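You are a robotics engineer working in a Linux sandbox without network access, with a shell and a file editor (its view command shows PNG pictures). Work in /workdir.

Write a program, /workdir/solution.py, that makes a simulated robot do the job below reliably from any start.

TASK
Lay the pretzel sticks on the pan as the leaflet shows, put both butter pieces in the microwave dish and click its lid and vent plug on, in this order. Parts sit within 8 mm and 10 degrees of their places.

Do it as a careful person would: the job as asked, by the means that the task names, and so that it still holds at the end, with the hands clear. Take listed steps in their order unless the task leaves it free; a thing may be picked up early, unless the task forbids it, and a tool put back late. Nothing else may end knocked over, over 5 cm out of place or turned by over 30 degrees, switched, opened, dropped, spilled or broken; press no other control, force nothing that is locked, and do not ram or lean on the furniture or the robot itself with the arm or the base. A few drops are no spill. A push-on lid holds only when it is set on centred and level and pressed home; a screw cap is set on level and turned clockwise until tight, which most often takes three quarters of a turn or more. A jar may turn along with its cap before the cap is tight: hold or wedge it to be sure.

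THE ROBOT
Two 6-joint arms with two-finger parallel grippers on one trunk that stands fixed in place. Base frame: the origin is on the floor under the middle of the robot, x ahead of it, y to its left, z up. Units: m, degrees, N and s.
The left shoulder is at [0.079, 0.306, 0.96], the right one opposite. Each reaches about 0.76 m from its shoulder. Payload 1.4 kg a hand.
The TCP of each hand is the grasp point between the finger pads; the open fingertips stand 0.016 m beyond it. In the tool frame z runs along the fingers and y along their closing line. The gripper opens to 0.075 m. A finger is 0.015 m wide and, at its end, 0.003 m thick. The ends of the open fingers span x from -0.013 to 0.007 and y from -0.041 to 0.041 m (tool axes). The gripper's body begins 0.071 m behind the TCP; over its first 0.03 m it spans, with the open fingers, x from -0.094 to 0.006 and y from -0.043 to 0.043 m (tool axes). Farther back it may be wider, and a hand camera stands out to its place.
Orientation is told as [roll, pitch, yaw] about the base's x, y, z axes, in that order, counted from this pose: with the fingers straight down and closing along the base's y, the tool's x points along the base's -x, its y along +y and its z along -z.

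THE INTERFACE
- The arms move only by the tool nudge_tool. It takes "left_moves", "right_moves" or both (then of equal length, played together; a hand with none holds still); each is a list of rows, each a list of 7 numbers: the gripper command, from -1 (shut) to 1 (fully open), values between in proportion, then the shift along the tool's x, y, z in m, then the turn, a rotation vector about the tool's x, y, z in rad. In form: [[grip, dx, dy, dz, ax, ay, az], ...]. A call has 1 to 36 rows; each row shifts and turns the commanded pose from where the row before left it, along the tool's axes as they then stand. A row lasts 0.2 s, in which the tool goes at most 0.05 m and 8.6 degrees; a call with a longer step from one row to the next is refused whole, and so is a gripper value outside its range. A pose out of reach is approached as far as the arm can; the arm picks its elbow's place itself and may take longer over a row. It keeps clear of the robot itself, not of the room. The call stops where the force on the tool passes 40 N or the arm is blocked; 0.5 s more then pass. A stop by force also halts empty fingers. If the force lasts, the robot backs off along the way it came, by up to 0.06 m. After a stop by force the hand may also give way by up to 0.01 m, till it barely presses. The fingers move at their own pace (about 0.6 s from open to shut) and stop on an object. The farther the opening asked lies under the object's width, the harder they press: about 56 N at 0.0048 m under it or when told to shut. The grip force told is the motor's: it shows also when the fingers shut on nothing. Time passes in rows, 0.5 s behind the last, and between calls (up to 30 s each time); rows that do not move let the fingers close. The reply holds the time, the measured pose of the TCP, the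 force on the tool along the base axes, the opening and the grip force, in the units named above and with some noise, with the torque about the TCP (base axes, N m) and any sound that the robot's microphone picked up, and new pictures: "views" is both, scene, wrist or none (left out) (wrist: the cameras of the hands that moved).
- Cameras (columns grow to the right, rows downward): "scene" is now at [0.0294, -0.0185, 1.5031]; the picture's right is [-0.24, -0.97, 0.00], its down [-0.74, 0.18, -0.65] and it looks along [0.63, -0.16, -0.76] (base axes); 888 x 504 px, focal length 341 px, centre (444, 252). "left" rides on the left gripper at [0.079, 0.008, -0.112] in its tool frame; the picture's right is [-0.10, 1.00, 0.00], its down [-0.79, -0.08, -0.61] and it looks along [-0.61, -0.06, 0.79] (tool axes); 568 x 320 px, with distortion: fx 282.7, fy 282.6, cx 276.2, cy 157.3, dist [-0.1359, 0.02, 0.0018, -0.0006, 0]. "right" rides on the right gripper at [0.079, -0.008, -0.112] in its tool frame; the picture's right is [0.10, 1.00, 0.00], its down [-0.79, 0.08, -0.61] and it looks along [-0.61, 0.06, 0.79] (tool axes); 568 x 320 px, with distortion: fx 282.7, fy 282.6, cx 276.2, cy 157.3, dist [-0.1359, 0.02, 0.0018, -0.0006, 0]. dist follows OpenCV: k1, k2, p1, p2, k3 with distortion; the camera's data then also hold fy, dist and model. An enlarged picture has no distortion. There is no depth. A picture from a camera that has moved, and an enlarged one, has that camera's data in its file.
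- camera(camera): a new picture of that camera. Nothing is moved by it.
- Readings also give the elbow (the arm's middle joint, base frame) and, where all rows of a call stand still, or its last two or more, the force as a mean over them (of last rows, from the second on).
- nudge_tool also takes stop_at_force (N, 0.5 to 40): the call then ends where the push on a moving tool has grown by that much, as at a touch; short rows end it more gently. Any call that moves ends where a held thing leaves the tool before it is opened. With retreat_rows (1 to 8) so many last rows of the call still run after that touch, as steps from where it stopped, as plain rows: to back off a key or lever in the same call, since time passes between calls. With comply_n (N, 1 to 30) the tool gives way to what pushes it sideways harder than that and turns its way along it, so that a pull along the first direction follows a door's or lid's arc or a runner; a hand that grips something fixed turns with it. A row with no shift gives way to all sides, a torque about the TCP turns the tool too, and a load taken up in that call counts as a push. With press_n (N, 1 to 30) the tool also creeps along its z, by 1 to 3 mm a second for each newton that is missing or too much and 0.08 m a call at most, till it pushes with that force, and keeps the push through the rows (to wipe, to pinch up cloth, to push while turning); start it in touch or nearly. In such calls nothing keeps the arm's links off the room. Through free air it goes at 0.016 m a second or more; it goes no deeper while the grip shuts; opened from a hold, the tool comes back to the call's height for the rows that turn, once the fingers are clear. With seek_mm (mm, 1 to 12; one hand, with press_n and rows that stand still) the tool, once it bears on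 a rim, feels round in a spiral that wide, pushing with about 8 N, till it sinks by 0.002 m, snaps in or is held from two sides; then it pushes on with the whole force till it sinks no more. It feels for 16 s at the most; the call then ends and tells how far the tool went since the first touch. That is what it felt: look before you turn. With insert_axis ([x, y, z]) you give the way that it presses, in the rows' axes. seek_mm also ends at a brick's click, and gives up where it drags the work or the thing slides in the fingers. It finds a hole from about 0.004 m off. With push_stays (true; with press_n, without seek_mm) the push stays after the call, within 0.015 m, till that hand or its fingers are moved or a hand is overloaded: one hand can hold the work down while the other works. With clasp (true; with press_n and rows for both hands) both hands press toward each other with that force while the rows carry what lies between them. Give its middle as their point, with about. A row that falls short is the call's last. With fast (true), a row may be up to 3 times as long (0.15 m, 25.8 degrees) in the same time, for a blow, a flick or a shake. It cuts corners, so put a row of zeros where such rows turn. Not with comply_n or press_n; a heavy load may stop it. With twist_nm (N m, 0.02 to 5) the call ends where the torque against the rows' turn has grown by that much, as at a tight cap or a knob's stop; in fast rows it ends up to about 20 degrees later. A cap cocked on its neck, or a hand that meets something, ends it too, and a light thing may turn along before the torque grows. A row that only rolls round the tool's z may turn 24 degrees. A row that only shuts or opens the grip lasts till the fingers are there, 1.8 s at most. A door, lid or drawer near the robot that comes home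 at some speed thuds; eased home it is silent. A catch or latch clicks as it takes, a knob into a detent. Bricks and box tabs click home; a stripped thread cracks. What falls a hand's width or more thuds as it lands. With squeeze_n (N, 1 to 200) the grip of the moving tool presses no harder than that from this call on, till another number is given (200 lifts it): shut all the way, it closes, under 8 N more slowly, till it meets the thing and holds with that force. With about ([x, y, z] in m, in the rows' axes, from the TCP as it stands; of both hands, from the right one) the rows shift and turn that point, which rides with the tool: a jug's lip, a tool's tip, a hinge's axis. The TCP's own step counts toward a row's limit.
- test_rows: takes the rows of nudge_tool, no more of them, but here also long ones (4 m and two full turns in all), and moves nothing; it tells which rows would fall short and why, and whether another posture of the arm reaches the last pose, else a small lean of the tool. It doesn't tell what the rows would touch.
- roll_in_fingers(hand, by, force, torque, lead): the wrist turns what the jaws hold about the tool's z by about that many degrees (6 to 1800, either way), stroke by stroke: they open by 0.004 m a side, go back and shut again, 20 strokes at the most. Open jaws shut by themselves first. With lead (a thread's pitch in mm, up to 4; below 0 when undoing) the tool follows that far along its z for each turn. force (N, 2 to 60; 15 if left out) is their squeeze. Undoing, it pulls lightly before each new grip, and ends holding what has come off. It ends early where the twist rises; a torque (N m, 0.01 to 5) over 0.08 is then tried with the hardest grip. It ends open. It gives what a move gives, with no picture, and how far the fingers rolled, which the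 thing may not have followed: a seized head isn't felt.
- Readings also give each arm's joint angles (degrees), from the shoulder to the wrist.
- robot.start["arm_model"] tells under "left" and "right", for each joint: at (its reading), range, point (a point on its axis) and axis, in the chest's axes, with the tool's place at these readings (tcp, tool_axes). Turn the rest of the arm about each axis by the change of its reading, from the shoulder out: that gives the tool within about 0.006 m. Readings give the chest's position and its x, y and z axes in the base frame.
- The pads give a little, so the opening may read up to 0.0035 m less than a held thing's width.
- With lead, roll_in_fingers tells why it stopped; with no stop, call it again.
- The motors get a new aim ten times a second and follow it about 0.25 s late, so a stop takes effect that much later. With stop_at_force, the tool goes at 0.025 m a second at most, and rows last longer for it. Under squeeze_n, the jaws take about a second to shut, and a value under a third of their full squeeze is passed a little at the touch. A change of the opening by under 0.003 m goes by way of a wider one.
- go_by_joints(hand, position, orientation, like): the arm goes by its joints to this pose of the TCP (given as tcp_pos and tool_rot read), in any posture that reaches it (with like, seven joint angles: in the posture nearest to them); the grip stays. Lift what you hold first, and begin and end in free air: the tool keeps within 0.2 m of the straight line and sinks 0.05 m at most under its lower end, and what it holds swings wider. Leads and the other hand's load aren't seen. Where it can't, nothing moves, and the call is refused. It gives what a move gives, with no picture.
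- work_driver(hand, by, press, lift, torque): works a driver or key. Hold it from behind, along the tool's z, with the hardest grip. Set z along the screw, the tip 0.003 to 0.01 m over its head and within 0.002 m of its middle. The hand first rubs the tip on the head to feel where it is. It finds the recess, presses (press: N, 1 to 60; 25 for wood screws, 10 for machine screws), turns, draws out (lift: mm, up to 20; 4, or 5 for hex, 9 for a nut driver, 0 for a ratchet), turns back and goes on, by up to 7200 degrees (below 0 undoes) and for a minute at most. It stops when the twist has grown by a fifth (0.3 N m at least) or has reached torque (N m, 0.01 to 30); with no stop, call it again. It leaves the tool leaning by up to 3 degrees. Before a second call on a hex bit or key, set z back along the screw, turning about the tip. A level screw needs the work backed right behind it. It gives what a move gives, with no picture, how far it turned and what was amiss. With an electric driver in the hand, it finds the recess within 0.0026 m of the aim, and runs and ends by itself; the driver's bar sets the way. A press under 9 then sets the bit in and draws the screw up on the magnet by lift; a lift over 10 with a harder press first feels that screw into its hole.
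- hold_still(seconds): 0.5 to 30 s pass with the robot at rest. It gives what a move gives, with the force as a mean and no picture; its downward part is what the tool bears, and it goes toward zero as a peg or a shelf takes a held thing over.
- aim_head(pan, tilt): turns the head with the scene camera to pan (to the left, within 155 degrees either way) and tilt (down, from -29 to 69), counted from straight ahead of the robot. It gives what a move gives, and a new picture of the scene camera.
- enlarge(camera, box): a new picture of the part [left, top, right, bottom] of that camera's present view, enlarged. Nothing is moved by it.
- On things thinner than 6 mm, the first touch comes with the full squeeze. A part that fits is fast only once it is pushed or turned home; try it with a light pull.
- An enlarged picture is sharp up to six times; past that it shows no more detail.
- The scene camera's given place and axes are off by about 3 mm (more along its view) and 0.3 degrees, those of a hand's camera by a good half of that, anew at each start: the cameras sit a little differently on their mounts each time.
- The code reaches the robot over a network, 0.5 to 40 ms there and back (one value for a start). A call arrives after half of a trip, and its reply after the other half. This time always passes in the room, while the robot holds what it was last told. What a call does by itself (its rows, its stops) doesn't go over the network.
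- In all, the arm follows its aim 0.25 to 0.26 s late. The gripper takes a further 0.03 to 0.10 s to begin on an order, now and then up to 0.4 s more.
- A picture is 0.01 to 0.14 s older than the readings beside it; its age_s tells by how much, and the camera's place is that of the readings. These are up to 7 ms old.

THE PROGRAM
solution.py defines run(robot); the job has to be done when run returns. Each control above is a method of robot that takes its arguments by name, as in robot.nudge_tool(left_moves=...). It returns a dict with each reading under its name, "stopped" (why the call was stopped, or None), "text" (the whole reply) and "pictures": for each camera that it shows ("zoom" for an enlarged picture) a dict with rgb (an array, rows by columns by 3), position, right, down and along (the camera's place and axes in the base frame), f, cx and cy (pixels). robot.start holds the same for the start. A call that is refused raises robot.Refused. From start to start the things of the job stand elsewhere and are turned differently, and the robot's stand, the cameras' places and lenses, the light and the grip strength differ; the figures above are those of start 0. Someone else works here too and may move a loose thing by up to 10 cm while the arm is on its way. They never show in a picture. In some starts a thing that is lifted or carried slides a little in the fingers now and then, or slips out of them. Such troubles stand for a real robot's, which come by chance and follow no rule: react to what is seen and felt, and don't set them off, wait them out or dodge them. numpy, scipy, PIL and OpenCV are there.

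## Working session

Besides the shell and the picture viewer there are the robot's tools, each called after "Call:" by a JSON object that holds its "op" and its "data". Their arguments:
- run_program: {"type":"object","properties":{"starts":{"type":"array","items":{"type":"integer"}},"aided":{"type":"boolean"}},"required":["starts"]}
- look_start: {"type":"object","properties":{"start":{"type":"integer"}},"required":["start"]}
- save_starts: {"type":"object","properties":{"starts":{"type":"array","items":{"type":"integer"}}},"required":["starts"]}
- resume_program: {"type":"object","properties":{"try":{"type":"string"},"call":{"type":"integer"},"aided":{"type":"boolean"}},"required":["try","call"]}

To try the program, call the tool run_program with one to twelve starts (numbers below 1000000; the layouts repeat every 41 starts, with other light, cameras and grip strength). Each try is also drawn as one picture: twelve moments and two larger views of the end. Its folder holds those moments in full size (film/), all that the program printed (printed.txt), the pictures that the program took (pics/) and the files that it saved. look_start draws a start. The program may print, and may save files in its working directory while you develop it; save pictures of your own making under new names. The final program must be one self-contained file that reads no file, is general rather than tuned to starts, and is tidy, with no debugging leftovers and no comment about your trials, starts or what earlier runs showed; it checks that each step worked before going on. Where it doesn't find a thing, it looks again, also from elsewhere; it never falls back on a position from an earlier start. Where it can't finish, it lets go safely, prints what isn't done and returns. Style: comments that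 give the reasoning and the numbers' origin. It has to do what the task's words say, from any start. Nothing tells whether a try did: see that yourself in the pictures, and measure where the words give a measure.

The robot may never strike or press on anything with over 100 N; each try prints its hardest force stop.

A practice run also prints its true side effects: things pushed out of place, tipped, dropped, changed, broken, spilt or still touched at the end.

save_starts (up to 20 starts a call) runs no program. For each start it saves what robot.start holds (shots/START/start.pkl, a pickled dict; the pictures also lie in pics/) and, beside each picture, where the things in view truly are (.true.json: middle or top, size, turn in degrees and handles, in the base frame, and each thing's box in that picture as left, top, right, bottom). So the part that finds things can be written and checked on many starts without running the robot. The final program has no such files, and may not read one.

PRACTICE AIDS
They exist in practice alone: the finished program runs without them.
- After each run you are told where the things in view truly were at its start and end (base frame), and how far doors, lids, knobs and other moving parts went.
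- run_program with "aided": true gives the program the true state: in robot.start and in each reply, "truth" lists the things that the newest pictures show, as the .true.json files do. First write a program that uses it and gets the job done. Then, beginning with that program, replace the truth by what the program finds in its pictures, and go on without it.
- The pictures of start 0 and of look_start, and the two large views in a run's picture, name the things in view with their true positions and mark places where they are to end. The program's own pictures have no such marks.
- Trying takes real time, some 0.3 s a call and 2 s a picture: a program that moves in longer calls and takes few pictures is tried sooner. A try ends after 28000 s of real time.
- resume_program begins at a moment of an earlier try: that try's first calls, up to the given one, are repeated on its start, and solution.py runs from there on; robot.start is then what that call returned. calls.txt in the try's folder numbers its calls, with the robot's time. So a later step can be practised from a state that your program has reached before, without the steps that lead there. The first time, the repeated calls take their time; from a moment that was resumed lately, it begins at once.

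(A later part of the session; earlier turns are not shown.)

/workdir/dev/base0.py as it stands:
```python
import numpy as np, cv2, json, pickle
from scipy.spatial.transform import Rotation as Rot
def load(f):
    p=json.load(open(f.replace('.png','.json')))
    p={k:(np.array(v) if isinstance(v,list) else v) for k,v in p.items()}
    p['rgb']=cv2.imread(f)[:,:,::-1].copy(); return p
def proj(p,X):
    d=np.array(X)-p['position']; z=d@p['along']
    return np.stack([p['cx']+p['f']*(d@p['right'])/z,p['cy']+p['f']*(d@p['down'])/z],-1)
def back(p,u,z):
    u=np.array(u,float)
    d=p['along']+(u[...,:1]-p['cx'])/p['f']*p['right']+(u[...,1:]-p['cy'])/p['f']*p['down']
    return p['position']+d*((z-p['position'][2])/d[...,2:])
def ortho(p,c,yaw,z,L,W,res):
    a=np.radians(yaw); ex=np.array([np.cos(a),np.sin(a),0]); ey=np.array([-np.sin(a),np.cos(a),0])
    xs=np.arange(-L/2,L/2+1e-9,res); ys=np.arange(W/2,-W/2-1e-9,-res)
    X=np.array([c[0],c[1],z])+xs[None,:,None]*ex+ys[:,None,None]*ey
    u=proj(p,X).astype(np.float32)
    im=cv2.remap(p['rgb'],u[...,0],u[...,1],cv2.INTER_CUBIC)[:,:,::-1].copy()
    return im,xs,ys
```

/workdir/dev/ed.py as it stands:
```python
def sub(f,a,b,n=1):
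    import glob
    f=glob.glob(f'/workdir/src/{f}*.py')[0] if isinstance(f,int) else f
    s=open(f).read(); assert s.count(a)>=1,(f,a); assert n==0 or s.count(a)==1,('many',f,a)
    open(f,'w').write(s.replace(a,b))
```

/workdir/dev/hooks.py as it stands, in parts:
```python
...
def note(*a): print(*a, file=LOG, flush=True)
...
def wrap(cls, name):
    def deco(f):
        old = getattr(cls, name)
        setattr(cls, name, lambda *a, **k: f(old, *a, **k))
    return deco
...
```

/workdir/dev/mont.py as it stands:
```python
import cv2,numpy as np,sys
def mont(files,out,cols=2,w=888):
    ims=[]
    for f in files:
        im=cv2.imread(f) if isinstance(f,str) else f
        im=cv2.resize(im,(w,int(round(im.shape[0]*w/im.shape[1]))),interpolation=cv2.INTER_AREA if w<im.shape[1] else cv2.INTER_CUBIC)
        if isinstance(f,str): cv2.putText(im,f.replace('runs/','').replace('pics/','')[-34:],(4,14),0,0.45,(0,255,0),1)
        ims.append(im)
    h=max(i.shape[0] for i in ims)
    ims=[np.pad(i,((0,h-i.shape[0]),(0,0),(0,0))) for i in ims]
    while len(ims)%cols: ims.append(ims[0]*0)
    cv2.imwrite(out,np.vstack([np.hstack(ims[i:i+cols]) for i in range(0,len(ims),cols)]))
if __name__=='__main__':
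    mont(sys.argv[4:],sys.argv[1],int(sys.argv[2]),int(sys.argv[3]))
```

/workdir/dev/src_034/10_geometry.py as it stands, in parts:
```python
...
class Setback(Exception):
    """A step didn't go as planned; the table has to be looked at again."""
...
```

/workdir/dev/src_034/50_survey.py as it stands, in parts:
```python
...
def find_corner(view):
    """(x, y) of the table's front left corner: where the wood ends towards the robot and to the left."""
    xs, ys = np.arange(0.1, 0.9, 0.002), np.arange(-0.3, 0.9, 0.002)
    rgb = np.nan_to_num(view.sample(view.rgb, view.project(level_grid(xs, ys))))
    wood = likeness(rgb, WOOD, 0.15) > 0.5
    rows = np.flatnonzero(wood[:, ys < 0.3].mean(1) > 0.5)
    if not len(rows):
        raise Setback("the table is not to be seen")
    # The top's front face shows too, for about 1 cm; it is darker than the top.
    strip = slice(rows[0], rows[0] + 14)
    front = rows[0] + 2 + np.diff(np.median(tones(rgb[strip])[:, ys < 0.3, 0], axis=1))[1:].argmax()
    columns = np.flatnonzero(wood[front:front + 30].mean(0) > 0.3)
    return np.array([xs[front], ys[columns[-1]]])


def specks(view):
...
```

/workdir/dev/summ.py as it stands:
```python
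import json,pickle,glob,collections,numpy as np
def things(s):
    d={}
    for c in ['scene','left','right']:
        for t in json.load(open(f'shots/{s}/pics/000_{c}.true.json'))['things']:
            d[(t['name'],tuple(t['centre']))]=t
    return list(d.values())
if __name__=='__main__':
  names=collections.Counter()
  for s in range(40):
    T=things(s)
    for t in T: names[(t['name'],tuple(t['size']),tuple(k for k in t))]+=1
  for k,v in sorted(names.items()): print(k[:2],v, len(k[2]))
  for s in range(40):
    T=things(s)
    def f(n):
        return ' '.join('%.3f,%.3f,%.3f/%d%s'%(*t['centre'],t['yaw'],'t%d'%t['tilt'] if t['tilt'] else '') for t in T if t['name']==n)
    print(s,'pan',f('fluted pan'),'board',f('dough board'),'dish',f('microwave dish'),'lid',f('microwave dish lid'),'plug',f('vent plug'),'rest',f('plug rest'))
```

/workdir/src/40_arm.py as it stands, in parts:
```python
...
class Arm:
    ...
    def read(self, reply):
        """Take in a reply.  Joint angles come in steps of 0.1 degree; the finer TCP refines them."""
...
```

```bash
cd /workdir && cat src/70_job.py
```

```text
# ---------------------------------------------------------------------------------------------
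# The job
# ---------------------------------------------------------------------------------------------

IN_PLACE, IN_LINE = 0.0063, 7 * DEG     # the task's 8 mm and 10 degrees, less the error of measuring
PATIENCE = 10                           # rounds without a step gained, after which the job is given up

# One of `parts` has to go to `spot`, a pose on `anchor`.
Step = collections.namedtuple("Step", "kind parts anchor spot")


def sits(part, anchor, spot, within=IN_PLACE):
    if anchor is None or part.holder:
        return False
    place = anchor.place @ spot
    distance, angle = part.off(place)
    # With one end on the divider, butter lies 4.5 mm high and keeps the lid from closing.
    perched = isinstance(part, Butter) and part.centre[2] > place[2, 3] + 0.003
    return bool(distance < within and angle < IN_LINE and not perched)


def in_flute(part, anchor, spot):
    return isinstance(anchor, Pan) and sits(part, anchor, spot, FLUTE_PITCH / 2)


def clicks_on(part, anchor):
    return anchor is not None and isinstance(part, (Lid, Plug))


class Job:
    def __init__(self, robot):
        self.robot, self.world = robot, World()
        self.head = Head(robot, self.world)
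        self.arms = [Arm(robot, self.world, name) for name in ("left", "right")]
        self.calibrated = False
        self.rounds = collections.Counter()     # how many were spent on each step
        self.attempt = None                     # the tool's pose for the grip, shove or landing under way
        self.refusals = 0                       # how often the held part didn't go home since it was gripped

    # Looking and travelling

    def travel(self, arm, goal):
        """Up, across and down, each to its end, since at speed the arm would cut the corners."""
        up, across, down = Planner(self.world, arm.held).way(arm, goal)
        arm.follow(arm.route(up, 0.018) + arm.route(across, 0.03 if arm.held else 0.045) + arm.route(down, 0.018))

    def approach(self, arm, pose):
        """Go to look from that pose, or from as much nearer the shoulder as is easy.  Tells whether it went."""
        planner, inward = Planner(self.world), unit((arm.seat[:3, 3] - pose[:3, 3]) * (1, 1, 0))
        for distance in np.arange(0, 0.3, 0.02):
            goal = frame(distance * inward) @ pose
            if arm.spare_reach(goal) > 0.01 and planner.clearance(arm, goal) > 0.025:
                self.travel(arm, goal)
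                return True
        return False

    def park(self, arm):
        if norm(twist_to(arm.park, arm.pose)[:3]) > 0.04:
            self.travel(arm, arm.park)

    def study(self, view, needed, doubtful):
        """Learn from all that a hand's view shows.  Gives those of the needed things that it doesn't show."""
        world, last = self.world, doubtful or view.camera.held
        # Of the plug it isn't known which way up it is until it has been looked at from near.
        near = [thing for thing in world.things if norm(thing.centre - view.eye) < 0.5 and thing is not last
                and not thing.carrier and (thing in needed or not isinstance(thing, Plug))]
        # A poor fit may mislead, so it is only taken of a thing that can't be done without.
        for thing in sorted(near, key=lambda thing: thing.roughness[1]):
            world.observe(view, thing, None if thing in needed else 0.3 + 0.65 * thing.least_quality, thing in needed)
        if last:
            if doubtful or last.lightly_held:
                world.reconsider(view, last, self.head)
            world.observe(view, last)
        return [thing for thing in needed if thing not in view.shown]

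    def look(self, arm, *needed, doubtful=None):
        """Take a picture with the hand's camera and learn from it; it must show the needed things."""
        for _ in range(2):
            view = arm.look()
            missing = self.study(view, needed, doubtful)
            # Sticks are too alike to vouch for the arm's calibration.
            arm.astray = 0 if any(not isinstance(thing, Stick) and not thing.holder for thing in view.shown) else arm.astray + bool(missing)
            if not missing:
                return view
            arm.read(self.robot.hold_still(seconds=1))      # the hand may still have been swinging
        self.world.lose(missing[0])
        raise Setback(f"the {missing[0].name} is not where it was expected")

    def search(self, kind):
        """Look for a thing that the head doesn't find with the hands' cameras, all along the table."""
        for arm, stations in zip(self.arms, ((0.15, 0.4), (0.9, 0.65))):
            self.wind_up()
            for station in stations:
                pose = tool_pose((*(self.world.corner + (0.05, -station)), TABLE + 0.16), -10 * DEG)
                if self.approach(arm, pose) and spot_missing(self.world, self.look(arm), kind):
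                    return
        self.world.lost = [thing for thing in self.world.lost if not isinstance(thing, kind)]   # doubted finds count again
        raise Setback(f"no {kind.name} is to be seen")

    def calibrate(self):
        """Estimate everything afresh.  The pan is the measure, so it must be found unmoved afterwards."""
        world, self.calibrated = self.world, False
        for arm in self.arms:
            arm.reset()
        self.head.reset()
        world.reset()
        survey(world, self.head)
        if not world.all(Pan):
            self.search(Pan)
        pan = world.one(Pan)
        for arm in self.arms:
            self.gauge(arm, pan)
            survey(world, self.head)
            if world.one(Pan) is not pan:
                raise Setback("the pan was moved while the arms were being calibrated on it")
        self.calibrated = True

    def gauge(self, arm, pan):
        """Learn the arm's errors by looking at the pan from postures that differ in every joint."""
        world = self.world
        x, y, _ = pan.centre - arm.seat[:3, 3]
        fingers = Fingers(np.eye(4))
        fingers.holder = arm
        world.enter(fingers, spread(0.2, 0.1))
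        for number, (pitch, yaw, roll, height) in enumerate(((12, 0, 0, 0.13), (15, 40, 12, 0.11), (28, 5, -15, 0.08),
                                                             (12, -40, -8, 0.15), (-10, -10, 12, 0.11))):
            pose = tool_pose((0, 0, TABLE + height), pitch * DEG, math.atan2(y, x) / 2 + yaw * DEG, roll * DEG)
            pose[:2, 3] = (pan.centre + 0.07 * pose[:3, 0])[:2]
            if not self.approach(arm, pose):
                continue
            if number == 0:
                view = arm.look()
                pixels = view.project(apply(pan.pose, sole(0.14, 0.08, 0.01)))[None]
                chroma = tones(view.sample(view.rgb, pixels)[view.sample(view.free, pixels) > 0.5])[:, 1:]
                arm.cast = np.quantile(chroma, 0.35, axis=0)
            world.observe(self.look(arm), fingers)
        world.forget(fingers)
        self.park(arm)

    # Taking and leaving

    def close_in(self, arm, part, opening, goal):
        """From the viewpoint down to the goal, which is a function of the estimates."""
        hover = Planner(self.world).hover(arm, goal())
        arm.grip(opening)
        arm.move(backed(goal(), hover), 0.02)
        self.look(arm, part)
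        # Should a fingertip land on dough, the soft arm builds up 0.5 N for each mm still to go; so stop and feel.
        for height, tries in [(hover - 0.003, 3)] + [(0.009, 1)] * isinstance(part, Stick) + [(0, 1), (0, 2)]:
            arm.settle(backed(goal(), height), 0.0015, tries)
            if arm.caught(backed(goal(), height)):
                break
        if arm.miss(goal()) > 0.004 or arm.caught(goal()):
            raise Setback(f"the fingers didn't get down beside the {part.name}")

    def back_out(self, arm):
        arm.move(backed(arm.pose, Planner(self.world).hover(arm, arm.pose)))

    def take(self, plan):
        """Pick the part up, unless it is in its place already or only has to be slid or pressed home there."""
        world, arm, part = self.world, plan.arm, plan.part
        planned = Planner(world, part).berth(arm, part.place, plan.grasp, True)
        self.attempt, arm.opening = planned.at(part.place), FULL_GAP
        self.travel(arm, Planner(world).viewpoint(arm, self.attempt))
        self.look(arm, *[plan.anchor] * in_flute(part, plan.anchor, plan.spot), part, doubtful=part)
        slides = in_flute(part, plan.anchor, plan.spot)
        seated = sits(part, plan.anchor, plan.spot, 0.7 * IN_PLACE if slides else IN_PLACE)
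        if seated and not clicks_on(part, plan.anchor):
            return
        berth = Planner(world, part, steady=True).berth(arm, part.place, plan.grasp, True)
        if not berth or berth.cost > planned.cost + 5:
            self.attempt = None
            raise Setback(f"from near, the grip planned for the {part.name} looks poor")
        self.close_in(arm, part, berth.opening, lambda: berth.at(part.place))
        arm.grip(part.pinch, 2, squeeze_n=part.squeeze)     # a light grip takes up to 2 s to come to rest
        self.refusals = 0
        if not arm.holds(part):
            arm.grip(berth.opening)
            self.back_out(arm)
            if part not in self.look(arm).shown:
                world.lose(part)
            raise Setback(f"the fingers missed the {part.name}")
        # The pads square and centre the part; along them it stays where it was.
        ideal = inv(plan.grasp)
        off = twist_to(inv(arm.pose) @ part.place @ berth.turn, ideal)
        part.pose, part.holder, arm.held = twisted(ideal, off * (1, 0, 1, 0, 1, 0)), arm, part
        world.enter(part, spread((1, 0.5, 0.7), 1))
        if seated or slides:
            x, y, z = (plan.anchor.place @ plan.spot)[:3, 3] - part.centre
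            if slides:      # over the ridges the grip is too shallow for a safe lift
                arm.settle(frame((x, y, 0)) @ arm.pose, 0.0012, 3, push=0)
            else:
                self.press_home(arm, raised(arm.pose, z))
        if slides or (seated and world.snapped):
            self.release(arm, part.place)
        else:
            self.back_out(arm)
            self.look(arm, doubtful=part)   # if it has swung in the fingers, the way must allow for that

    def shove(self, plan):
        arm, part = plan.arm, plan.part
        self.attempt, arm.opening = part.place @ plan.grasp, FULL_GAP
        over = frame((part.centre - self.attempt[:3, 3]) * (0.7, 0.7, 0)) @ self.attempt
        before = part.place
        self.travel(arm, Planner(self.world).viewpoint(arm, over if arm.spare_reach(over) > 0.003 else self.attempt))
        self.look(arm, part, doubtful=part)
        gaps = Planner(self.world, part).hand_gaps(arm, part.place @ plan.grasp, plan.opening)
        if part.off(before)[0] > 0.006 or gaps is None or gaps.min() < 0:
            self.attempt = None
            raise Setback(f"from near, the {part.name} lies otherwise than planned for")
        self.close_in(arm, part, plan.opening, lambda: part.place @ plan.grasp)
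        # In short legs, so as to stop before the push grows if the part jams.
        start, legs = part.place @ plan.grasp, math.ceil(norm(plan.shift) / 0.012)
        for leg in range(1, legs + 1):
            goal = frame(plan.shift * leg / legs) @ start
            arm.move(goal, 0.006)
            if arm.miss(goal) > 0.007:
                break
        part.pose = frame((arm.pose - start)[:3, 3] * (1, 1, 0) - 0.005 * unit(plan.shift)) @ part.pose
        self.world.enter(part, spread((5, 5, 1), (2, 2, 6)))
        self.world.mishaps.append(start)        # if it has to be shoved again, then in another way
        back = frame(-0.005 * unit(plan.shift)) @ arm.pose
        arm.follow(arm.route([arm.pose, back, backed(back, 0.045)], 0.012))
        self.look(arm, part)

    def let_go(self, arm):
        part = arm.held
        part.pose, part.holder, arm.held = part.place, None, None
        self.world.enter(part, spread(3, 3))
        arm.grip(part.width + 0.005)

    def release(self, arm, place):
        """Let go of the held part, which settles as its place lies; draw back and look at it."""
        part = arm.held
        self.let_go(arm)
        lean = turn(np.cross(part.pose[:3, 2], place[:3, 2]))
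        part.pose = frame((*part.centre[:2], place[2, 3]), lean @ part.pose[:3, :3])
        arm.move(backed(arm.pose, 0.04))
        if isinstance(part, Stick):     # from here, too little of it would show
            self.world.enter(part, spread((3, 3, 0.5), (1, 1, 3)))
        else:
            self.look(arm, *[part] * (part is not self.world.clicked()))

    def set_down(self, arm, poses):
        """Lower the held part through these poses.  Tells whether it got to the end."""
        aim = raised(poses[-1], -arm.held.sink)
        arm.follow(arm.route([arm.pose, *poses, aim], 0.005), push=0)
        arm.settle(aim, 0.0012, 2, push=0)
        return arm.miss(poses[-1]) < 0.005 and not arm.caught(poses[-1])

    def press_home(self, arm, goal):
        """Set the held part on and bear down, harder and harder, until it snaps in.  Tells whether it got down."""
        shares = np.array([0, 0.2, 0.5, 0.85, 1.1, 1.4, 1.65, 1.9])
        for push in np.unique(np.minimum(shares * arm.held.catch, arm.strength())):
            # If it stays high, it sits on an edge, and more force would only shoot the dish away.
            if self.world.snapped or arm.force[2] > 32 or (push > 0.6 * arm.held.catch and arm.caught(goal)):
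                break
            arm.follow([goal] if push else arm.route([arm.pose, goal], 0.005), push=push)
        # The least tug would pop the plug out again, so its light push stays until the fingers are open.
        if not (self.world.snapped and isinstance(arm.held, Plug)):
            arm.follow([goal], push=0)
        return self.world.snapped or not arm.caught(goal)

    def leave(self, plan):
        """Carry the held part to its spot, set it down or click it on, and check that it is there."""
        world, arm, part = self.world, plan.arm, plan.part
        clicks, anchors = clicks_on(part, plan.anchor), [plan.anchor] * bool(plan.anchor)

        def place():
            return plan.anchor.place @ plan.spot if plan.anchor else plan.spot

        def descent(nudge=(0, 0), steady=True):
            """The tool's poses from the part's first touch on, and the pose in the hand at which the part ends.

            A part that has swung is set on its lower end and laid down round that.
            """
            aim = place() @ flat(*np.multiply(nudge, math.copysign(MM, plan.spot[0, 3])), 0)
            berth = Planner(world, part, steady).landing(aim)
            if not berth:
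                raise Setback(f"there is no room for the fingers at the {part.name}'s place")
            goal, level = berth.at(aim), inv(berth.grasp)
            angle = twist_to(level, part.pose)[4]
            end = min(((s * part.face[0], 0, -part.foot) for s in (-1, 1)), key=lambda end: apply(goal @ part.pose, end)[2])
            pivot = math.copysign(max(0, abs(angle) - part.flop), angle)
            way = [goal @ frame(apply(level, end) - apply(part.swung(swing), end))
                   for swing in np.linspace(pivot, 0, 1 + round(abs(pivot) / (4 * DEG)))[::-1]]
            # As it falls flat, its end slips back by half of what its middle would have gained.
            shift = frame((goal @ level - way[-1] @ part.swung(pivot))[:3, 3] * (0.5, 0.5, 0))
            return [shift @ pose for pose in way], inv(shift @ way[-1]) @ goal @ level

        def over(height):
            return raised(poses[-1], poses[0][2, 3] - poses[-1][2, 3] + height)

        poses, _ = descent(steady=False)
        self.attempt = poses[-1]
        self.travel(arm, Planner(world, part).viewpoint(arm, over(0), part.hang - over(0)[2, 3] + poses[-1][2, 3]))
        self.look(arm, *anchors)
        poses, _ = descent((-2 * isinstance(part, Butter), 0))  # the butter passes the rim with room to spare
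        above = over(min(0.06, arm.pose[2, 3] - poses[0][2, 3]))
        if Planner(world, part).clearance(arm, above) > 0.004:
            arm.settle(above, 0.004, 2)
        arm.move(over(0.016))
        clicks = clicks and arm.strength() > part.catch         # else it is only set on, for a better grip
        for nudge in part.nudges:
            self.look(arm, *anchors)
            poses, level = descent(nudge)
            arm.settle(over(0.013), 0.001, 4)
            if self.press_home(arm, poses[-1]) if clicks else self.set_down(arm, poses):
                break
            arm.move(over(0.018))
        else:
            self.refusals += 1
            raise Setback(f"the {part.name} doesn't go home")
        part.pose = level
        self.release(arm, place())
        if clicks and not world.snapped:
            raise Setback(f"the {part.name} is on but hasn't clicked")

    def check_grips(self):
        """Find out what the fingers hold: a part may have slipped out, or have clicked home and must be left."""
        reply = self.robot.hold_still(seconds=0.5)
        for arm in self.arms:
            arm.read(reply)
            if arm.held and not arm.holds(arm.held):
                self.world.lose(arm.held)
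                arm.held = None
            if arm.held and arm.held is self.world.clicked():
                self.release(arm, arm.held.place)
            if not arm.held and arm.opening <= Stick.pinch:
                arm.grip(arm.gap + 0.01)
        if self.world.clicked():
            self.world.fasten(self.world.clicked())

    def rise(self, arm):
        """After a setback the hand may be anywhere among the things.  The safe way out is straight up."""
        if arm.pose[2, 3] >= TABLE + 0.09:
            return
        planner, pose = Planner(self.world, arm.held), arm.pose
        least = min(planner.clearance(arm, pose), 0.008) - 0.003
        while pose[2, 3] < TABLE + 0.09 and planner.clearance(arm, backed(pose, 0.01)) > least:
            pose = backed(pose, 0.01)
        if pose is not arm.pose:
            arm.move(pose)

    def clear_view(self):
        """Get the arms out of the head's view.  A held part stays low over a free spot, in case it slips."""
        for arm in self.arms:
            self.rise(arm)
            if not arm.held:
                self.park(arm)
                continue
            planner = Planner(self.world, arm.held)
            plan = planner.aside(self.arms, arm.held.centre)
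            if plan:
                self.travel(arm, planner.viewpoint(arm, planner.landing(plan.spot).at(plan.spot), max(arm.held.hang, 0.06)))

    # The steps

    def next_step(self):
        """The first step that is not done, or None."""
        world = self.world
        for kind, base in ((SaltedStick, Pan), (RyeStick, Pan), (WholeButter, Dish), (HalfButter, Dish),
                           (Lid, Dish), (Plug, ClosedDish)):
            if kind not in world.kinds:
                continue
            if not world.all(base):
                return Step(base, [], None, None)
            anchor, parts = world.one(base), world.all(kind)
            # From the right, so that sticks from the board aren't carried over those already laid.
            spots = sorted(kind.spots, key=lambda spot: (anchor.pose @ spot)[1, 3])
            for spot in spots:
                if not any(part.carrier and sits(part, anchor, spot) for part in parts):
                    return Step(kind, [part for part in parts if not part.carrier], anchor, spot)
        return None

    def plan(self, step):
        """The next transfer or shove towards that step, or None."""
        world, place = self.world, step.anchor.place @ step.spot
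        room = moved_balls(place, part_balls(step.kind))
        blockers = [part for part in world.all(Part) if not part.holder
                    and min((box.distance(room[:, :3]) - room[:, 3]).min() for box in part.boxes()) < -0.003]
        for arm in self.arms:
            if arm.held:
                planner = Planner(world, arm.held)
                berth = arm.held in step.parts and not blockers and planner.landing(place)
                if berth and berth.cost < RISKY and self.refusals < 2:
                    return Plan(0, arm.held, arm, berth.grasp, step.anchor, step.spot)
                return planner.aside(self.arms, place[:3, 3])
        if len(blockers) > 1 or (blockers and blockers[0] not in step.parts):
            planner = Planner(world, max(blockers, key=lambda part: part.centre[2]))
            return planner.aside(self.arms, place[:3, 3]) or planner.shove(self.arms)
        planners = [Planner(world, part) for part in blockers or step.parts]
        plan = cheapest(planner.direct(self.arms, planner.part.place, step.anchor, step.spot) for planner in planners)
        for planner in planners:
            if not plan or plan.cost > RISKY:
                plan = cheapest([plan, planner.relay(self.arms, step.anchor, step.spot)])
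        if plan and plan.cost < RISKY:
            return plan
        return cheapest(planner.shove(self.arms) for planner in planners if not plan or planner.part is plan.part) or plan

    def advance(self):
        """Do one thing towards the first step that is not done.  Tells whether to go on."""
        if not self.calibrated or any(arm.astray >= 4 for arm in self.arms):
            self.wind_up()
            self.calibrate()
        else:
            self.check_grips()
            self.clear_view()
            survey(self.world, self.head)
        step = self.next_step()
        if not step:
            return False
        self.rounds[step.kind, str(step.spot)] += 1
        if self.rounds[step.kind, str(step.spot)] > PATIENCE:
            return False
        if not step.parts:
            self.search(step.kind)
        if not step.parts or self.world.clicked():
            return True
        plan = self.plan(step)
        if not plan:
            raise Setback(f"no way is found to put a {step.kind.name} in its place")
        if plan.part.carrier:
            plan.part.pose, plan.part.carrier = plan.part.place, None
        if isinstance(plan, Shove):
            self.shove(plan)
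        elif not plan.part.holder:
            self.take(plan)
        if plan.part.holder:
            self.leave(plan)
        if plan.part in step.parts and not clicks_on(plan.part, step.anchor):
            self.confirm(plan.arm, plan.part, step)
        return True

    def confirm(self, arm, part, step):
        """If the hand sees the part in its place, that stands: later, chance views of it are poorer."""
        # A flute leaves a stick more room along it than the task does.  To measure that, both its ends must show.
        if in_flute(part, step.anchor, step.spot):
            x, y, _ = part.centre - arm.seat[:3, 3]
            pose = tool_pose(part.centre + 0.1 * UP - 0.075 * unit(np.array([x, y, 0])), 20 * DEG, math.atan2(y, x))
            arm.opening = FULL_GAP
            self.approach(arm, pose)
            self.look(arm, step.anchor, part)
        if sits(part, step.anchor, step.spot):
            part.seat, part.carrier = inv(step.anchor.pose) @ part.pose, step.anchor

    def wind_up(self):
        """Put down what the hands still hold, and take them away."""
        self.check_grips()
        for arm in self.arms:
            self.rise(arm)
            plan = arm.held and Planner(self.world, arm.held).aside(self.arms, arm.held.centre)
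            if plan:
                self.leave(plan)
            elif arm.held:
                self.let_go(arm)
            self.park(arm)

    def do(self):
        for arm in self.arms:
            arm.move(arm.park, 0.045)
        self.head.aim(0, 58)
        for _ in range(4 * PATIENCE):
            try:
                self.attempt = None
                if not self.advance():
                    break
            except (Setback, self.robot.Refused) as setback:
                print("Setback:", setback)
                if self.attempt is not None:
                    self.world.mishaps.append(self.attempt)
        for _ in range(3):
            try:
                self.wind_up()
                break
            except (Setback, self.robot.Refused) as setback:
                print("Setback:", setback)
        step = self.next_step()
        print(f"Not done: the {step.kind.name}, and all that comes after it." if step else "All done.")


def run(robot):
    Job(robot).do()
```

```bash
cd /workdir && cat dev/lib.py && cat dev/hooks.py && ls runs/035_start129/pics | head -30 && tail -20 runs/035_start129/log.txt | cut -c1-200
```

```text
"""offline helpers: exec the sources, fake robot"""
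import sys,glob,pickle,json,time,os
sys.path.insert(0,'/workdir/dev')
for f in sorted(glob.glob('/workdir/src/*.py')): exec(compile(open(f).read(),f,'exec'),globals())
from mont import mont
from summ import things as true_things
np.set_printoptions(precision=3,suppress=True,linewidth=200)
class FakeRobot:
    class Refused(Exception): pass
    def __init__(s,log): s.start=log[0]; s.log=log; s.k=0
    def aim_head(s,**k): return s.log[1]
    def enlarge(s,**k): s.k+=1; return s.log[2+(s.k-1)%2]
KINDS={'fluted pan':Pan,'salted pretzel stick':SaltedStick,'rye pretzel stick':RyeStick,'microwave dish':Dish,'whole butter stick':WholeButter,'half butter stick':HalfButter,'microwave dish lid':Lid,'vent plug':Plug,'butter board':ButterBoard,'dough board':DoughBoard}
def draw(view,things,scale=1):
    im=np.clip(view.rgb,0,255).astype(np.uint8)[:,:,::-1].copy()
    im=cv2.resize(im,None,fx=scale,fy=scale,interpolation=cv2.INTER_CUBIC)
    for t in things:
        e=t.edges(apply(inv(t.place),view.eye))
        for u,v in (view.project(apply(t.place,e[:,:3]))+.5)*scale-.5:
            if abs(u)<5000 and abs(v)<5000: cv2.circle(im,(int(round(u)),int(round(v))),1 if scale>1 else 0,(0,0,255),-1)
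    return im
from base0 import load
class Cam:
    def __init__(s,d): s.d=d; s.cast=d['cast']; s.gap=d['gap']; s.pose=d['tool']
    def eye(s,g): return s.d['eye']
    blinds=Arm.blinds
def past(run,n):
    """a recorded hand view with the things as then estimated"""
    R,V=pickle.load(open(f'runs/{run}/rec.pkl','rb')); d=[v for v in V if v['n']==n][-1]
    shots=[r[0] for r in R if r[1] in ('camera','enlarge','aim_head')]
    f=[f for f in sorted(glob.glob(f'runs/{run}/pics/*.png'),key=lambda f:int(os.path.basename(f).split('_')[0])) if '/000_' not in f][shots.index(n)]
    T=[]
    for k,p,h in d['things']: t=globals()[k](p); t.was_held=h; T.append(t)
    return View(load(f),Cam(d)),T
def mmdeg(t): return np.round(t/spread(1,1),1)
# ---- dev hooks ----
import pickle, time, traceback
np.set_printoptions(precision=1, suppress=True, linewidth=220)
LOG = open('log.txt', 'w'); REC = []; VIEWS = []; T0 = time.time()
def note(*a): print(*a, file=LOG, flush=True)
def mmdeg(t): return np.round(t / spread(1, 1), 1)
def ps(p): return '(%.3f %.3f %.3f y%.0f t%.0f)' % (*p[:3, 3], yaw_of(p) / DEG, tilt_of(p) / DEG)
def ts(p): return '(%.3f %.3f %.3f p%.0f y%.0f r%.0f)' % (*p[:3, 3], *tool_angles(p) / DEG)
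class Spy:
    def __init__(s, r): s.r = r; s.start = r.start; s.Refused = r.Refused; s.n = 0
    def __getattr__(s, name):
        def call(**k):
            if s.n > 680 or time.time() - T0 > 3500: raise KeyError('dev abort')
            rep = getattr(s.r, name)(**k); s.n += 1
            REC.append((s.n, name, k, {a: b for a, b in rep.items() if a != 'pictures'}))
            extra = [l for l in rep['text'].split('\n') if l and not l.startswith(('stops so', 'clock', 'left', 'right', 'chest', 'head'))]
            if name == 'nudge_tool' and (extra or rep['stopped']): note('   !!', s.n, rep['stopped'], extra)
            return rep
        return call
def overlay(view, things, scale):
    im = cv2.resize(np.clip(view.rgb, 0, 255).astype(np.uint8)[:, :, ::-1], None, fx=scale, fy=scale, interpolation=cv2.INTER_CUBIC)
    view.refresh()
    for t in things:
        e = t.edges(apply(inv(t.place), view.eye))
        for u, v in (view.project(apply(t.place, e[:, :3])) + .5) * scale - .5:
            if abs(u) < 5000 and abs(v) < 5000: cv2.circle(im, (int(round(u)), int(round(v))), 1 if scale > 1 else 0, (0, 0, 255) if t in getattr(view, 'ok', things) else (255, 255, 0), -1)
    return im
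def wrap(cls, name):
    def deco(f):
        old = getattr(cls, name)
        setattr(cls, name, lambda *a, **k: f(old, *a, **k))
    return deco
LAST = {}
@wrap(Fit, '__init__')
def _(old, s, *a, **k): old(s, *a, **k); LAST['fit'] = s
@wrap(World, 'loosen')
def _(old, s, *a, **k): old(s, *a, **k); LAST['loose'] = '~'
@wrap(World, 'observe')
def _(old, s, view, thing, *a, **k):
    LAST['loose'] = ''; old(s, view, thing, *a, **k); ok = thing in view.shown; f = LAST['fit']
    view.ok = getattr(view, 'ok', []) + [thing] * bool(ok)
    if f.seen >= 20:
        LAST.setdefault('obs', []).append('%s%s%s %d/%.2f/%.1f' % ('' if ok else 'x', LAST['loose'], ''.join(c for c in type(thing).__name__ if c.isupper()) if sum(c.isupper() for c in type(thing).__name__) > 1 else type(thing).__name__, f.seen, f.quality, norm(f.twist[:3]) * 1e3))
    return ok
@wrap(Job, 'look')
def _(old, s, arm, *need, **k):
    LAST['obs'] = []; p0 = arm.pose.copy(); LAST['views'] = []
    try: return old(s, arm, *need, **k)
    finally:
        note('   look', s.robot.n, 'd', mmdeg(twist_to(arm.pose, p0)), '|', ', '.join(LAST['obs']), '| held %s' % mmdeg(twist_to(arm.held.pose, LAST.get('held0', arm.held.pose))) if arm.held else '')
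        for n, v in LAST['views']:
            cv2.imwrite('v%03d.jpg' % n, overlay(v, s.world.things, 1.6 if v.rgb.shape[1] < 600 else 1.01), [cv2.IMWRITE_JPEG_QUALITY, 85])
            VIEWS.append(dict(n=n, arm=arm.name, eye=v.pose, tool=arm.pose, gap=arm.gap, cast=arm.cast, things=[(type(t).__name__, t.place, t.holder is not None) for t in s.world.things]))
for nm in ('look',):
    @wrap(Arm, nm)
    def _(old, s, *a, **k):
        v = old(s, *a, **k); LAST.setdefault('views', []).append((s.robot.n, v)); return v
@wrap(Arm, 'follow')
def _(old, s, poses, *a, **k):
    try: return old(s, poses, *a, **k)
    finally: note('  ', s.name[0], s.robot.n, 'n%d' % len(poses), ts(poses[-1]), 'miss', mmdeg(twist_to(s.pose, poses[-1])), 'F', s.force, 'gap %.1f' % (s.gap * 1e3), k or '')
@wrap(Arm, 'grip')
def _(old, s, *a, **k):
    try: return old(s, *a, **k)
    finally: note('   grip', s.robot.n, a, k, 'gap %.1f' % (s.gap * 1e3), REC[-1][3].get(s.name + '_gripper_force'))
@wrap(Job, 'take')
def _(old, s, p):
    note('TAKE', s.robot.n, p.part.name, ps(p.part.place), p.arm.name, 'cost %.1f' % p.cost, 'grasp', ts(p.grasp), 'to', p.anchor and p.anchor.name, ps(p.spot), 't=%.0f' % (time.time() - T0))
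    r = old(s, p); LAST['held0'] = p.part.pose.copy(); return r
@wrap(Job, 'shove')
def _(old, s, p):
    note('SHOVE', s.robot.n, p.part.name, ps(p.part.place), p.arm.name, 'cost %.1f' % p.cost, ts(p.part.place @ p.grasp), 'by', p.shift * 1e3); return old(s, p)
@wrap(Job, 'leave')
def _(old, s, p):
    note('LEAVE', s.robot.n, p.part.name, p.anchor and p.anchor.name, ps(p.spot), 'pivot %.0f' % (p.part.pivot * 1e3)); old(s, p)
    note('   left at', mmdeg(twist_to(p.part.place, p.anchor.place @ p.spot if p.anchor else p.spot))[:3])
@wrap(Job, 'confirm')
def _(old, s, arm, part, step):
    old(s, arm, part, step); note('   confirm', bool(part.carrier), mmdeg(twist_to(part.place, step.anchor.place @ step.spot))[:3])
@wrap(Planner, 'landing')
def _(old, s, *a, **k):
    b = old(s, *a, **k)
    if b and s.steady: note('   berth c%.1f lean %.0f lift %.1f swing %.0f' % (b.cost, tilt_of(b.turn) / DEG, b.lift * 1e3, twist_to(inv(b.grasp), s.part.pose)[4] / DEG))
    return b
@wrap(Job, 'gauge')
def _(old, s, arm, pan):
    old(s, arm, pan); e = arm.errors
    note('CAL', arm.name, 'off', e[OFFSET] / DEG, 'play', e[PLAY] / DEG * 10, 'sag', e[SAG] / DEG, 'base', mmdeg(e[BASE]), 'mount', mmdeg(e[MOUNT]), 'cast', arm.cast * 100, 'head', mmdeg(s.head.error))
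@wrap(Setback, '__init__')
def _(old, s, *a): old(s, *a); note('SETBACK', *a)
@wrap(Chart, '__init__')
def _(old, s, *a): old(s, *a); LAST['chart'] = s
@wrap(Chart, 'find')
def _(old, s, *a):
    r = old(s, *a)
    for score, t in r: t.score = [score]
    return r
@wrap(World, 'reconsider')
def _(old, s, view, part, *a):
    p = part.pose; old(s, view, part, *a)
    if part.pose is not p: note('SOUND', part.name, ps(p), '->', ps(part.pose))
_survey = survey
def survey(world, head):
    before = list(world.things); _survey(world, head)
    note('SURVEY', head.robot.n, len(world.things), '; '.join('%s %s s%.2f' % (t.name, ps(t.pose), getattr(t, 'score', [0])[0]) for t in world.things if t not in before))
    cv2.imwrite('s%03d.jpg' % head.robot.n, np.hstack([overlay(v, world.things, 1) for v in LAST['chart'].views if v.__dict__.pop('ok', 1) is not None]))
def truth_report(robot):
    """aided only: true offsets of the parts from their places"""
    T = {}
    for n, name, k, rep in REC[::-1]:
        if name == 'enlarge' and k['camera'] == 'scene' and 'truth' in rep:
            for t in rep['truth']: T[t['name'], tuple(t['centre'])] = t
        elif T: break
    T = list(T.values()); out = []
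    P = lambda t: flat(*t['centre'], t['yaw'] * DEG)
    for anchor, names in (('fluted pan', ('pretzel',)), ('microwave dish', ('butter stick', 'lid', 'vent plug'))):
        for a in [t for t in T if t['name'] == anchor]:
            for t in T:
                if any(n in t['name'] for n in names):
                    L = inv(P(a)) @ P(t)
                    out.append('%s[%.0f %.0f %.0f y%.0f t%d]' % (t['name'][:2], *L[:3, 3] * 1e3, (yaw_of(L) / DEG + 45) % 90 - 45, t['tilt']))
    if out: note('TRUTH', *out)
def run(robot):
    robot = Spy(robot)
    try: Job(robot).do()
    except Exception: note(traceback.format_exc()); print('CRASH')
    truth_report(robot); note('END calls', robot.n, 't=%.0f' % (time.time() - T0), 'cpu %.0f' % time.process_time())
    pickle.dump((REC, VIEWS), open('rec.pkl', 'wb'))
000_left.json
000_left.png
000_right.json
000_right.png
000_scene.json
000_scene.png
006_scene.json
006_scene.png
008_zoom.json
008_zoom.png
009_zoom.json
009_zoom.png
012_left.json
012_left.png
013_left.json
013_left.png
015_left.json
015_left.png
018_left.json
018_left.png
020_left.json
020_left.png
023_left.json
023_left.png
025_zoom.json
025_zoom.png
027_zoom.json
027_zoom.png
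030_right.json
030_right.png
           ~~~~~~~~~~~~^^
  File "solution.py", line 2272, in advance
    self.calibrate()
    ~~~~~~~~~~~~~~^^
  File "solution.py", line 1979, in calibrate
    survey(world, self.head)
    ~~~~~~^^^^^^^^^^^^^^^^^^
  File "solution.py", line 2456, in survey
    before = list(world.things); _survey(world, head)
                                 ~~~~~~~^^^^^^^^^^^^^
  File "solution.py", line 1474, in survey
    world.corner = find_corner(head.wide)
                   ~~~~~~~~~~~^^^^^^^^^^^
  File "solution.py", line 1274, in find_corner
    return np.array([xs[front], ys[columns[-1]]])
                                   ~~~~~~~^^^^
IndexError: index -1 is out of bounds for axis 0 with size 0

TRUTH sa[-489 -68 17 y-2 t0] ry[-298 4 17 y-2 t0] sa[-374 -148 3 y8 t0] ry[-392 1 17 y0 t0] sa[-251 -2 17 y0 t0] ry[-205 5 17 y-2 t0] sa[-345 7 17 y-2 t0] wh[24 -105 -1 y-34 t0] ha[-343 -128 -7 y20 t0
END calls 34 t=186 cpu 31
```

```bash
cd /workdir && grep -n "class Head" -A48 src/*.py | cut -d- -f3- | cut -c1-170; cat dev/base0.py | head -30; grep -E "^CAL" runs/035_start129/log.txt | sed 's/.*head/head/'
```

```text
src/30_estimate.py:331:class Head:
    """The scene camera.  From 0.9 m away it only guides the hands' cameras, hence its roughness."""
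    roughness = (1.2, 12.0, 1.5)

    def __init__(self, robot, world):
        self.robot, self.world, self.cast, self.wide = robot, world, np.zeros(2), None
        self.reset()

    def reset(self):
        self.error = np.zeros(6)
        self.world.enter(self, spread((3.5, 3, 5), 0.3))    # the stated error of its mount

    def correct(self, change):
        self.error += change

    def eye(self, given):
        return twisted(given, self.error)

    def effect_on_view(self, view, point):
        return lever(point - view.eye)

    def blinds(self):
        return []

    def aim(self, pan, tilt):
        self.wide = View(self.robot.aim_head(pan=pan, tilt=tilt)["pictures"]["scene"], self)

    def zoom(self, points):
        """An enlarged view that holds these points."""
        self.wide.refresh()
        pixels = np.clip(self.wide.project(points), 0, np.array(self.wide.rgb.shape[1::-1]) - 1)
        box = [int(value) for value in (*pixels.min(0), *pixels.max(0) + 1)]
        return View(self.robot.enlarge(camera="scene", box=box)["pictures"]["zoom"], self)
import numpy as np, cv2, json, pickle
from scipy.spatial.transform import Rotation as Rot
def load(f):
    p=json.load(open(f.replace('.png','.json')))
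    p={k:(np.array(v) if isinstance(v,list) else v) for k,v in p.items()}
    p['rgb']=cv2.imread(f)[:,:,::-1].copy(); return p
def proj(p,X):
    d=np.array(X)-p['position']; z=d@p['along']
    return np.stack([p['cx']+p['f']*(d@p['right'])/z,p['cy']+p['f']*(d@p['down'])/z],-1)
def back(p,u,z):
    u=np.array(u,float)
    d=p['along']+(u[...,:1]-p['cx'])/p['f']*p['right']+(u[...,1:]-p['cy'])/p['f']*p['down']
    return p['position']+d*((z-p['position'][2])/d[...,2:])
def ortho(p,c,yaw,z,L,W,res):
    a=np.radians(yaw); ex=np.array([np.cos(a),np.sin(a),0]); ey=np.array([-np.sin(a),np.cos(a),0])
    xs=np.arange(-L/2,L/2+1e-9,res); ys=np.arange(W/2,-W/2-1e-9,-res)
    X=np.array([c[0],c[1],z])+xs[None,:,None]*ex+ys[:,None,None]*ey
    u=proj(p,X).astype(np.float32)
    im=cv2.remap(p['rgb'],u[...,0],u[...,1],cv2.INTER_CUBIC)[:,:,::-1].copy()
    return im,xs,ys
head [-0.1  0.4  0.9 -0.1  0.   0. ]
head [-0.4  0.5  1.9 -0.1  0.   0. ]
```

View /workdir/runs/035_start129/pics/006_scene.png

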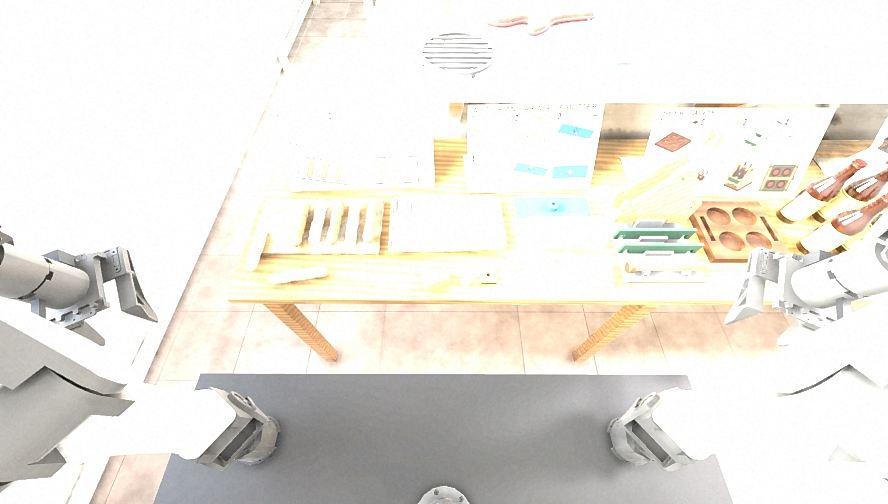

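```bash
cd /workdir && python3 - <<'E'
import cv2,glob,numpy as np,os
R=[]
for d in sorted(glob.glob('runs/0[2-3]*_start*')):
    f=sorted(glob.glob(d+'/pics/*_scene.png')); z=sorted(glob.glob(d+'/pics/*_zoom.png'))
    if len(f)<2 or not z: continue
    ims=[cv2.imread(x) for x in (f[0],f[1],z[0])]
    R.append((np.mean(ims[1].max(2)>250),d,[round(float(i.mean())) for i in ims],[round(float(np.mean(i.max(2)>250)),2) for i in ims]))
R.sort(reverse=True)
print(len(R))
for r in R[:10]: print(r[1:])
print(R[len(R)//2][1:]); 
for r in sorted(R,key=lambda r:r[2][1])[:3]: print(r[1:])
d='runs/035_start129/pics/'
ims=[cv2.resize(cv2.imread(d+x),(640,360)) for x in ('000_scene.png','008_zoom.png','009_zoom.png','025_zoom.png')]
cv2.imwrite('/tmp/m.png',np.vstack([np.hstack(ims[:2]),np.hstack(ims[2:])]))
E
head -8 runs/035_start129/calls.txt | cut -c1-150
```

```text
134
('runs/035_start129', [229, 229, 245], [0.72, 0.73, 0.94])
('runs/020_start69', [129, 132, 147], [0.11, 0.12, 0.12])
('runs/022_start9', [129, 137, 137], [0.12, 0.11, 0.03])
('runs/030_start9', [129, 137, 137], [0.12, 0.11, 0.03])
('runs/028_start9', [129, 137, 137], [0.12, 0.11, 0.03])
('runs/023_start9', [129, 137, 137], [0.12, 0.11, 0.03])
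('runs/026_start9', [129, 137, 137], [0.12, 0.11, 0.03])
('runs/024_start9', [129, 137, 137], [0.12, 0.11, 0.03])
('runs/032_start78', [132, 132, 133], [0.11, 0.11, 0.05])
('runs/033_start78', [132, 132, 133], [0.11, 0.1, 0.05])
('runs/026_start19', [95, 94, 103], [0.07, 0.03, 0.0])
('runs/030_start21', [76, 79, 76], [0.0, 0.0, 0.0])
('runs/030_start0', [91, 85, 82], [0.0, 0.0, 0.0])
('runs/026_start0', [91, 85, 82], [0.0, 0.0, 0.0])
1 0.8 s go_by_joints
2 3.1 s nudge_tool
3 3.8 s go_by_joints
4 7.3 s nudge_tool
5 8.4 s aim_head
6 9.5 s hold_still
7 9.6 s enlarge
8 9.6 s enlarge
```

View /tmp/m.png

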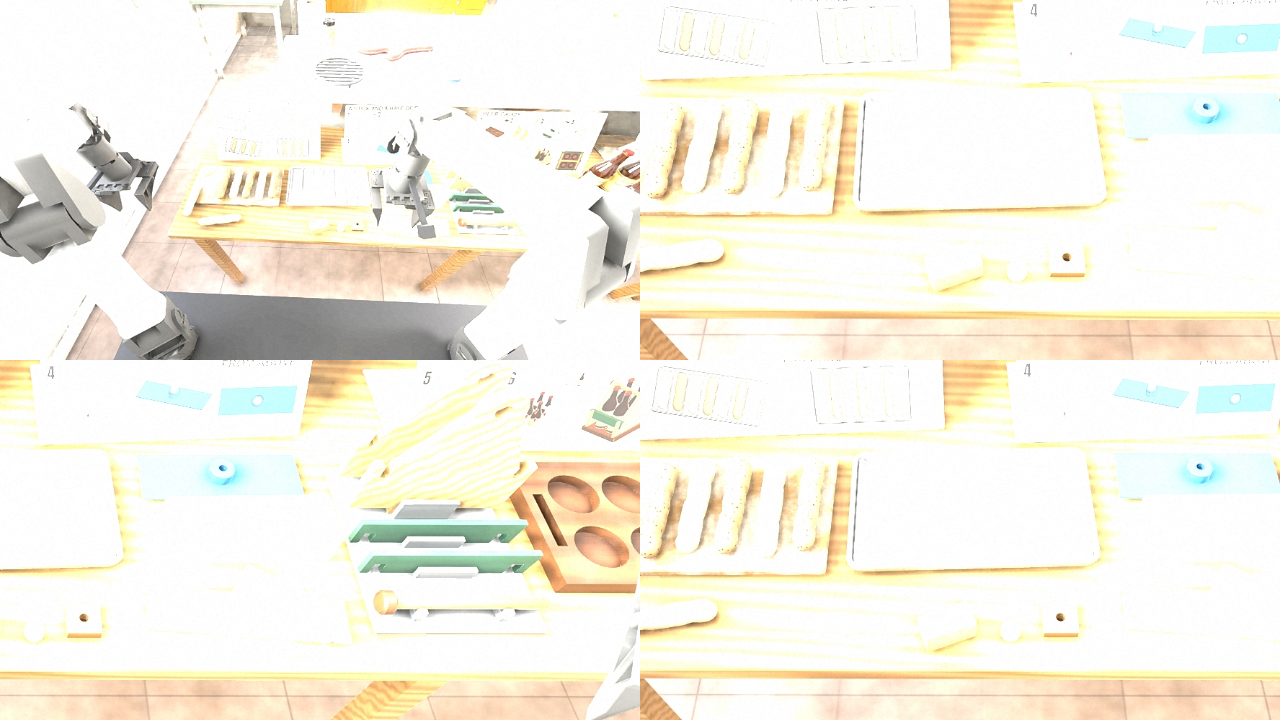

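```bash
cd /workdir && python3 - <<'E'
exec(open('dev/ed.py').read())
sub(50,'''    columns = np.flatnonzero(wood[front:front + 30].mean(0) > 0.3)
''','''    columns = np.flatnonzero(wood[front:front + 30].mean(0) > 0.3)
    if not len(columns):
        raise Setback("the table's edge is not to be seen")
''')
sub(70,'''            except (Setback, self.robot.Refused) as setback:
                print("Setback:", setback)
                if self.attempt''','''            except Exception as setback:        # also a refused call, or a picture that can't be made out
                print("Setback:", setback)
                if self.attempt''')
sub(70,'''            except (Setback, self.robot.Refused) as setback:
''','''            except Exception as setback:
''')
sub('dev/hooks.py',"if s.n > 680 or time.time() - T0 > 3500: raise KeyError('dev abort')","if s.n > 900 or time.time() - T0 > 3800: raise Abort('dev abort')")
sub('dev/hooks.py',"class Spy:","class Abort(BaseException): pass\nclass Spy:")
sub('dev/hooks.py',"    except Exception: note(traceback","    except (Exception, Abort): note(traceback")
sub('dev/hooks.py',"@wrap(Job, 'shove')","""@wrap(Job, 'advance')
def _(old, s):
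    try: return old(s)
    except Setback: raise
    except Exception: note('SETBACK unexpected', traceback.format_exc()); raise
@wrap(Job, 'shove')""")
E
grep -E "^(TAKE|LEAVE|SHOVE|SETBACK|SOUND|END|SURVEY)" runs/034_start123/log.txt | cut -c1-420 | head -24; grep -n "class Setback" -A3 src/*.py
```

```text
SURVEY 8 15 pan (0.528 -0.093 0.725 y89 t0) s0.49; dough board (0.527 0.263 0.725 y90 t0) s0.32; dish (0.494 -0.402 0.725 y-92 t0) s0.16; butter board (0.398 -0.390 0.725 y85 t0) s0.16; lid (0.592 -0.402 0.735 y90 t0) s0.45; whole butter stick (0.393 -0.435 0.747 y85 t0) s0.34; half butter stick (0.389 -0.331 0.747 y83 t0) s0.31; salted stick (0.378 -0.072 0.736 y97 t0) s0.36; salted stick (0.532 0.357 0.751 y-0 t0) 
SURVEY 22 15 rye stick (0.411 0.306 0.746 y-0 t8) s0.10
SURVEY 36 15 
TAKE 36 salted stick (0.378 -0.072 0.736 y97 t0) right cost 8.0 grasp (-0.004 0.000 0.010 p10 y0 r0) to pan (-0.123 0.000 0.015 y90 t0) t=268
LEAVE 48 salted stick pan (-0.123 0.000 0.015 y90 t0) pivot -1
SETBACK the right arm stopped in row 8 (right hand): the held thing left the tool; the commanded pose is now the measured one
SURVEY 56 15 salted stick (0.380 -0.075 0.736 y99 t0) s0.35
TAKE 56 salted stick (0.380 -0.075 0.736 y99 t0) right cost 9.0 grasp (-0.006 0.000 0.009 p30 y0 r0) to pan (-0.123 0.000 0.015 y90 t0) t=424
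LEAVE 69 salted stick pan (-0.123 0.000 0.015 y90 t0) pivot 2
SURVEY 83 15 
TAKE 83 salted stick (0.462 0.417 0.751 y13 t1) left cost 15.4 grasp (-0.006 0.000 0.008 p40 y0 r0) to pan (-0.041 0.000 0.015 y90 t0) t=547
SETBACK the salted stick has left the fingers
SURVEY 99 15 salted stick (0.533 0.108 0.750 y-0 t0) s0.05
TAKE 99 salted stick (0.533 0.108 0.750 y-0 t0) right cost 9.8 grasp (-0.006 0.000 0.009 p35 y0 r0) to pan (-0.041 0.000 0.015 y90 t0) t=670
SETBACK the fingers missed the salted stick
SURVEY 118 15 salted stick (0.592 0.352 0.750 y90 t0) s0.04
TAKE 118 salted stick (0.532 0.358 0.751 y-0 t0) left cost 15.4 grasp (-0.006 0.000 0.008 p40 y0 r0) to pan (-0.041 0.000 0.015 y90 t0) t=815
LEAVE 130 salted stick pan (-0.041 0.000 0.015 y90 t0) pivot -1
SURVEY 153 15 
TAKE 153 salted stick (0.531 0.264 0.751 y-1 t0) left cost 9.5 grasp (-0.006 0.000 0.009 p35 y0 r0) to pan (0.041 0.000 0.015 y90 t0) t=1028
LEAVE 164 salted stick pan (0.041 0.000 0.015 y90 t0) pivot 0
SETBACK the left arm stopped in row 1 (left hand): the held thing left the tool; the commanded pose is now the measured one
SURVEY 181 15 salted stick (0.529 -0.049 0.741 y178 t0) s0.12
TAKE 181 salted stick (0.529 -0.049 0.741 y178 t0) right cost 19.0 grasp (-0.005 0.000 0.010 p15 y0 r0) to pan (0.041 0.000 0.015 y90 t0) t=1275
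src/10_geometry.py:34:class Setback(Exception):
src/10_geometry.py-35-    """A step didn't go as planned; the table has to be looked at again."""
src/10_geometry.py-36-
src/10_geometry.py-37-
```

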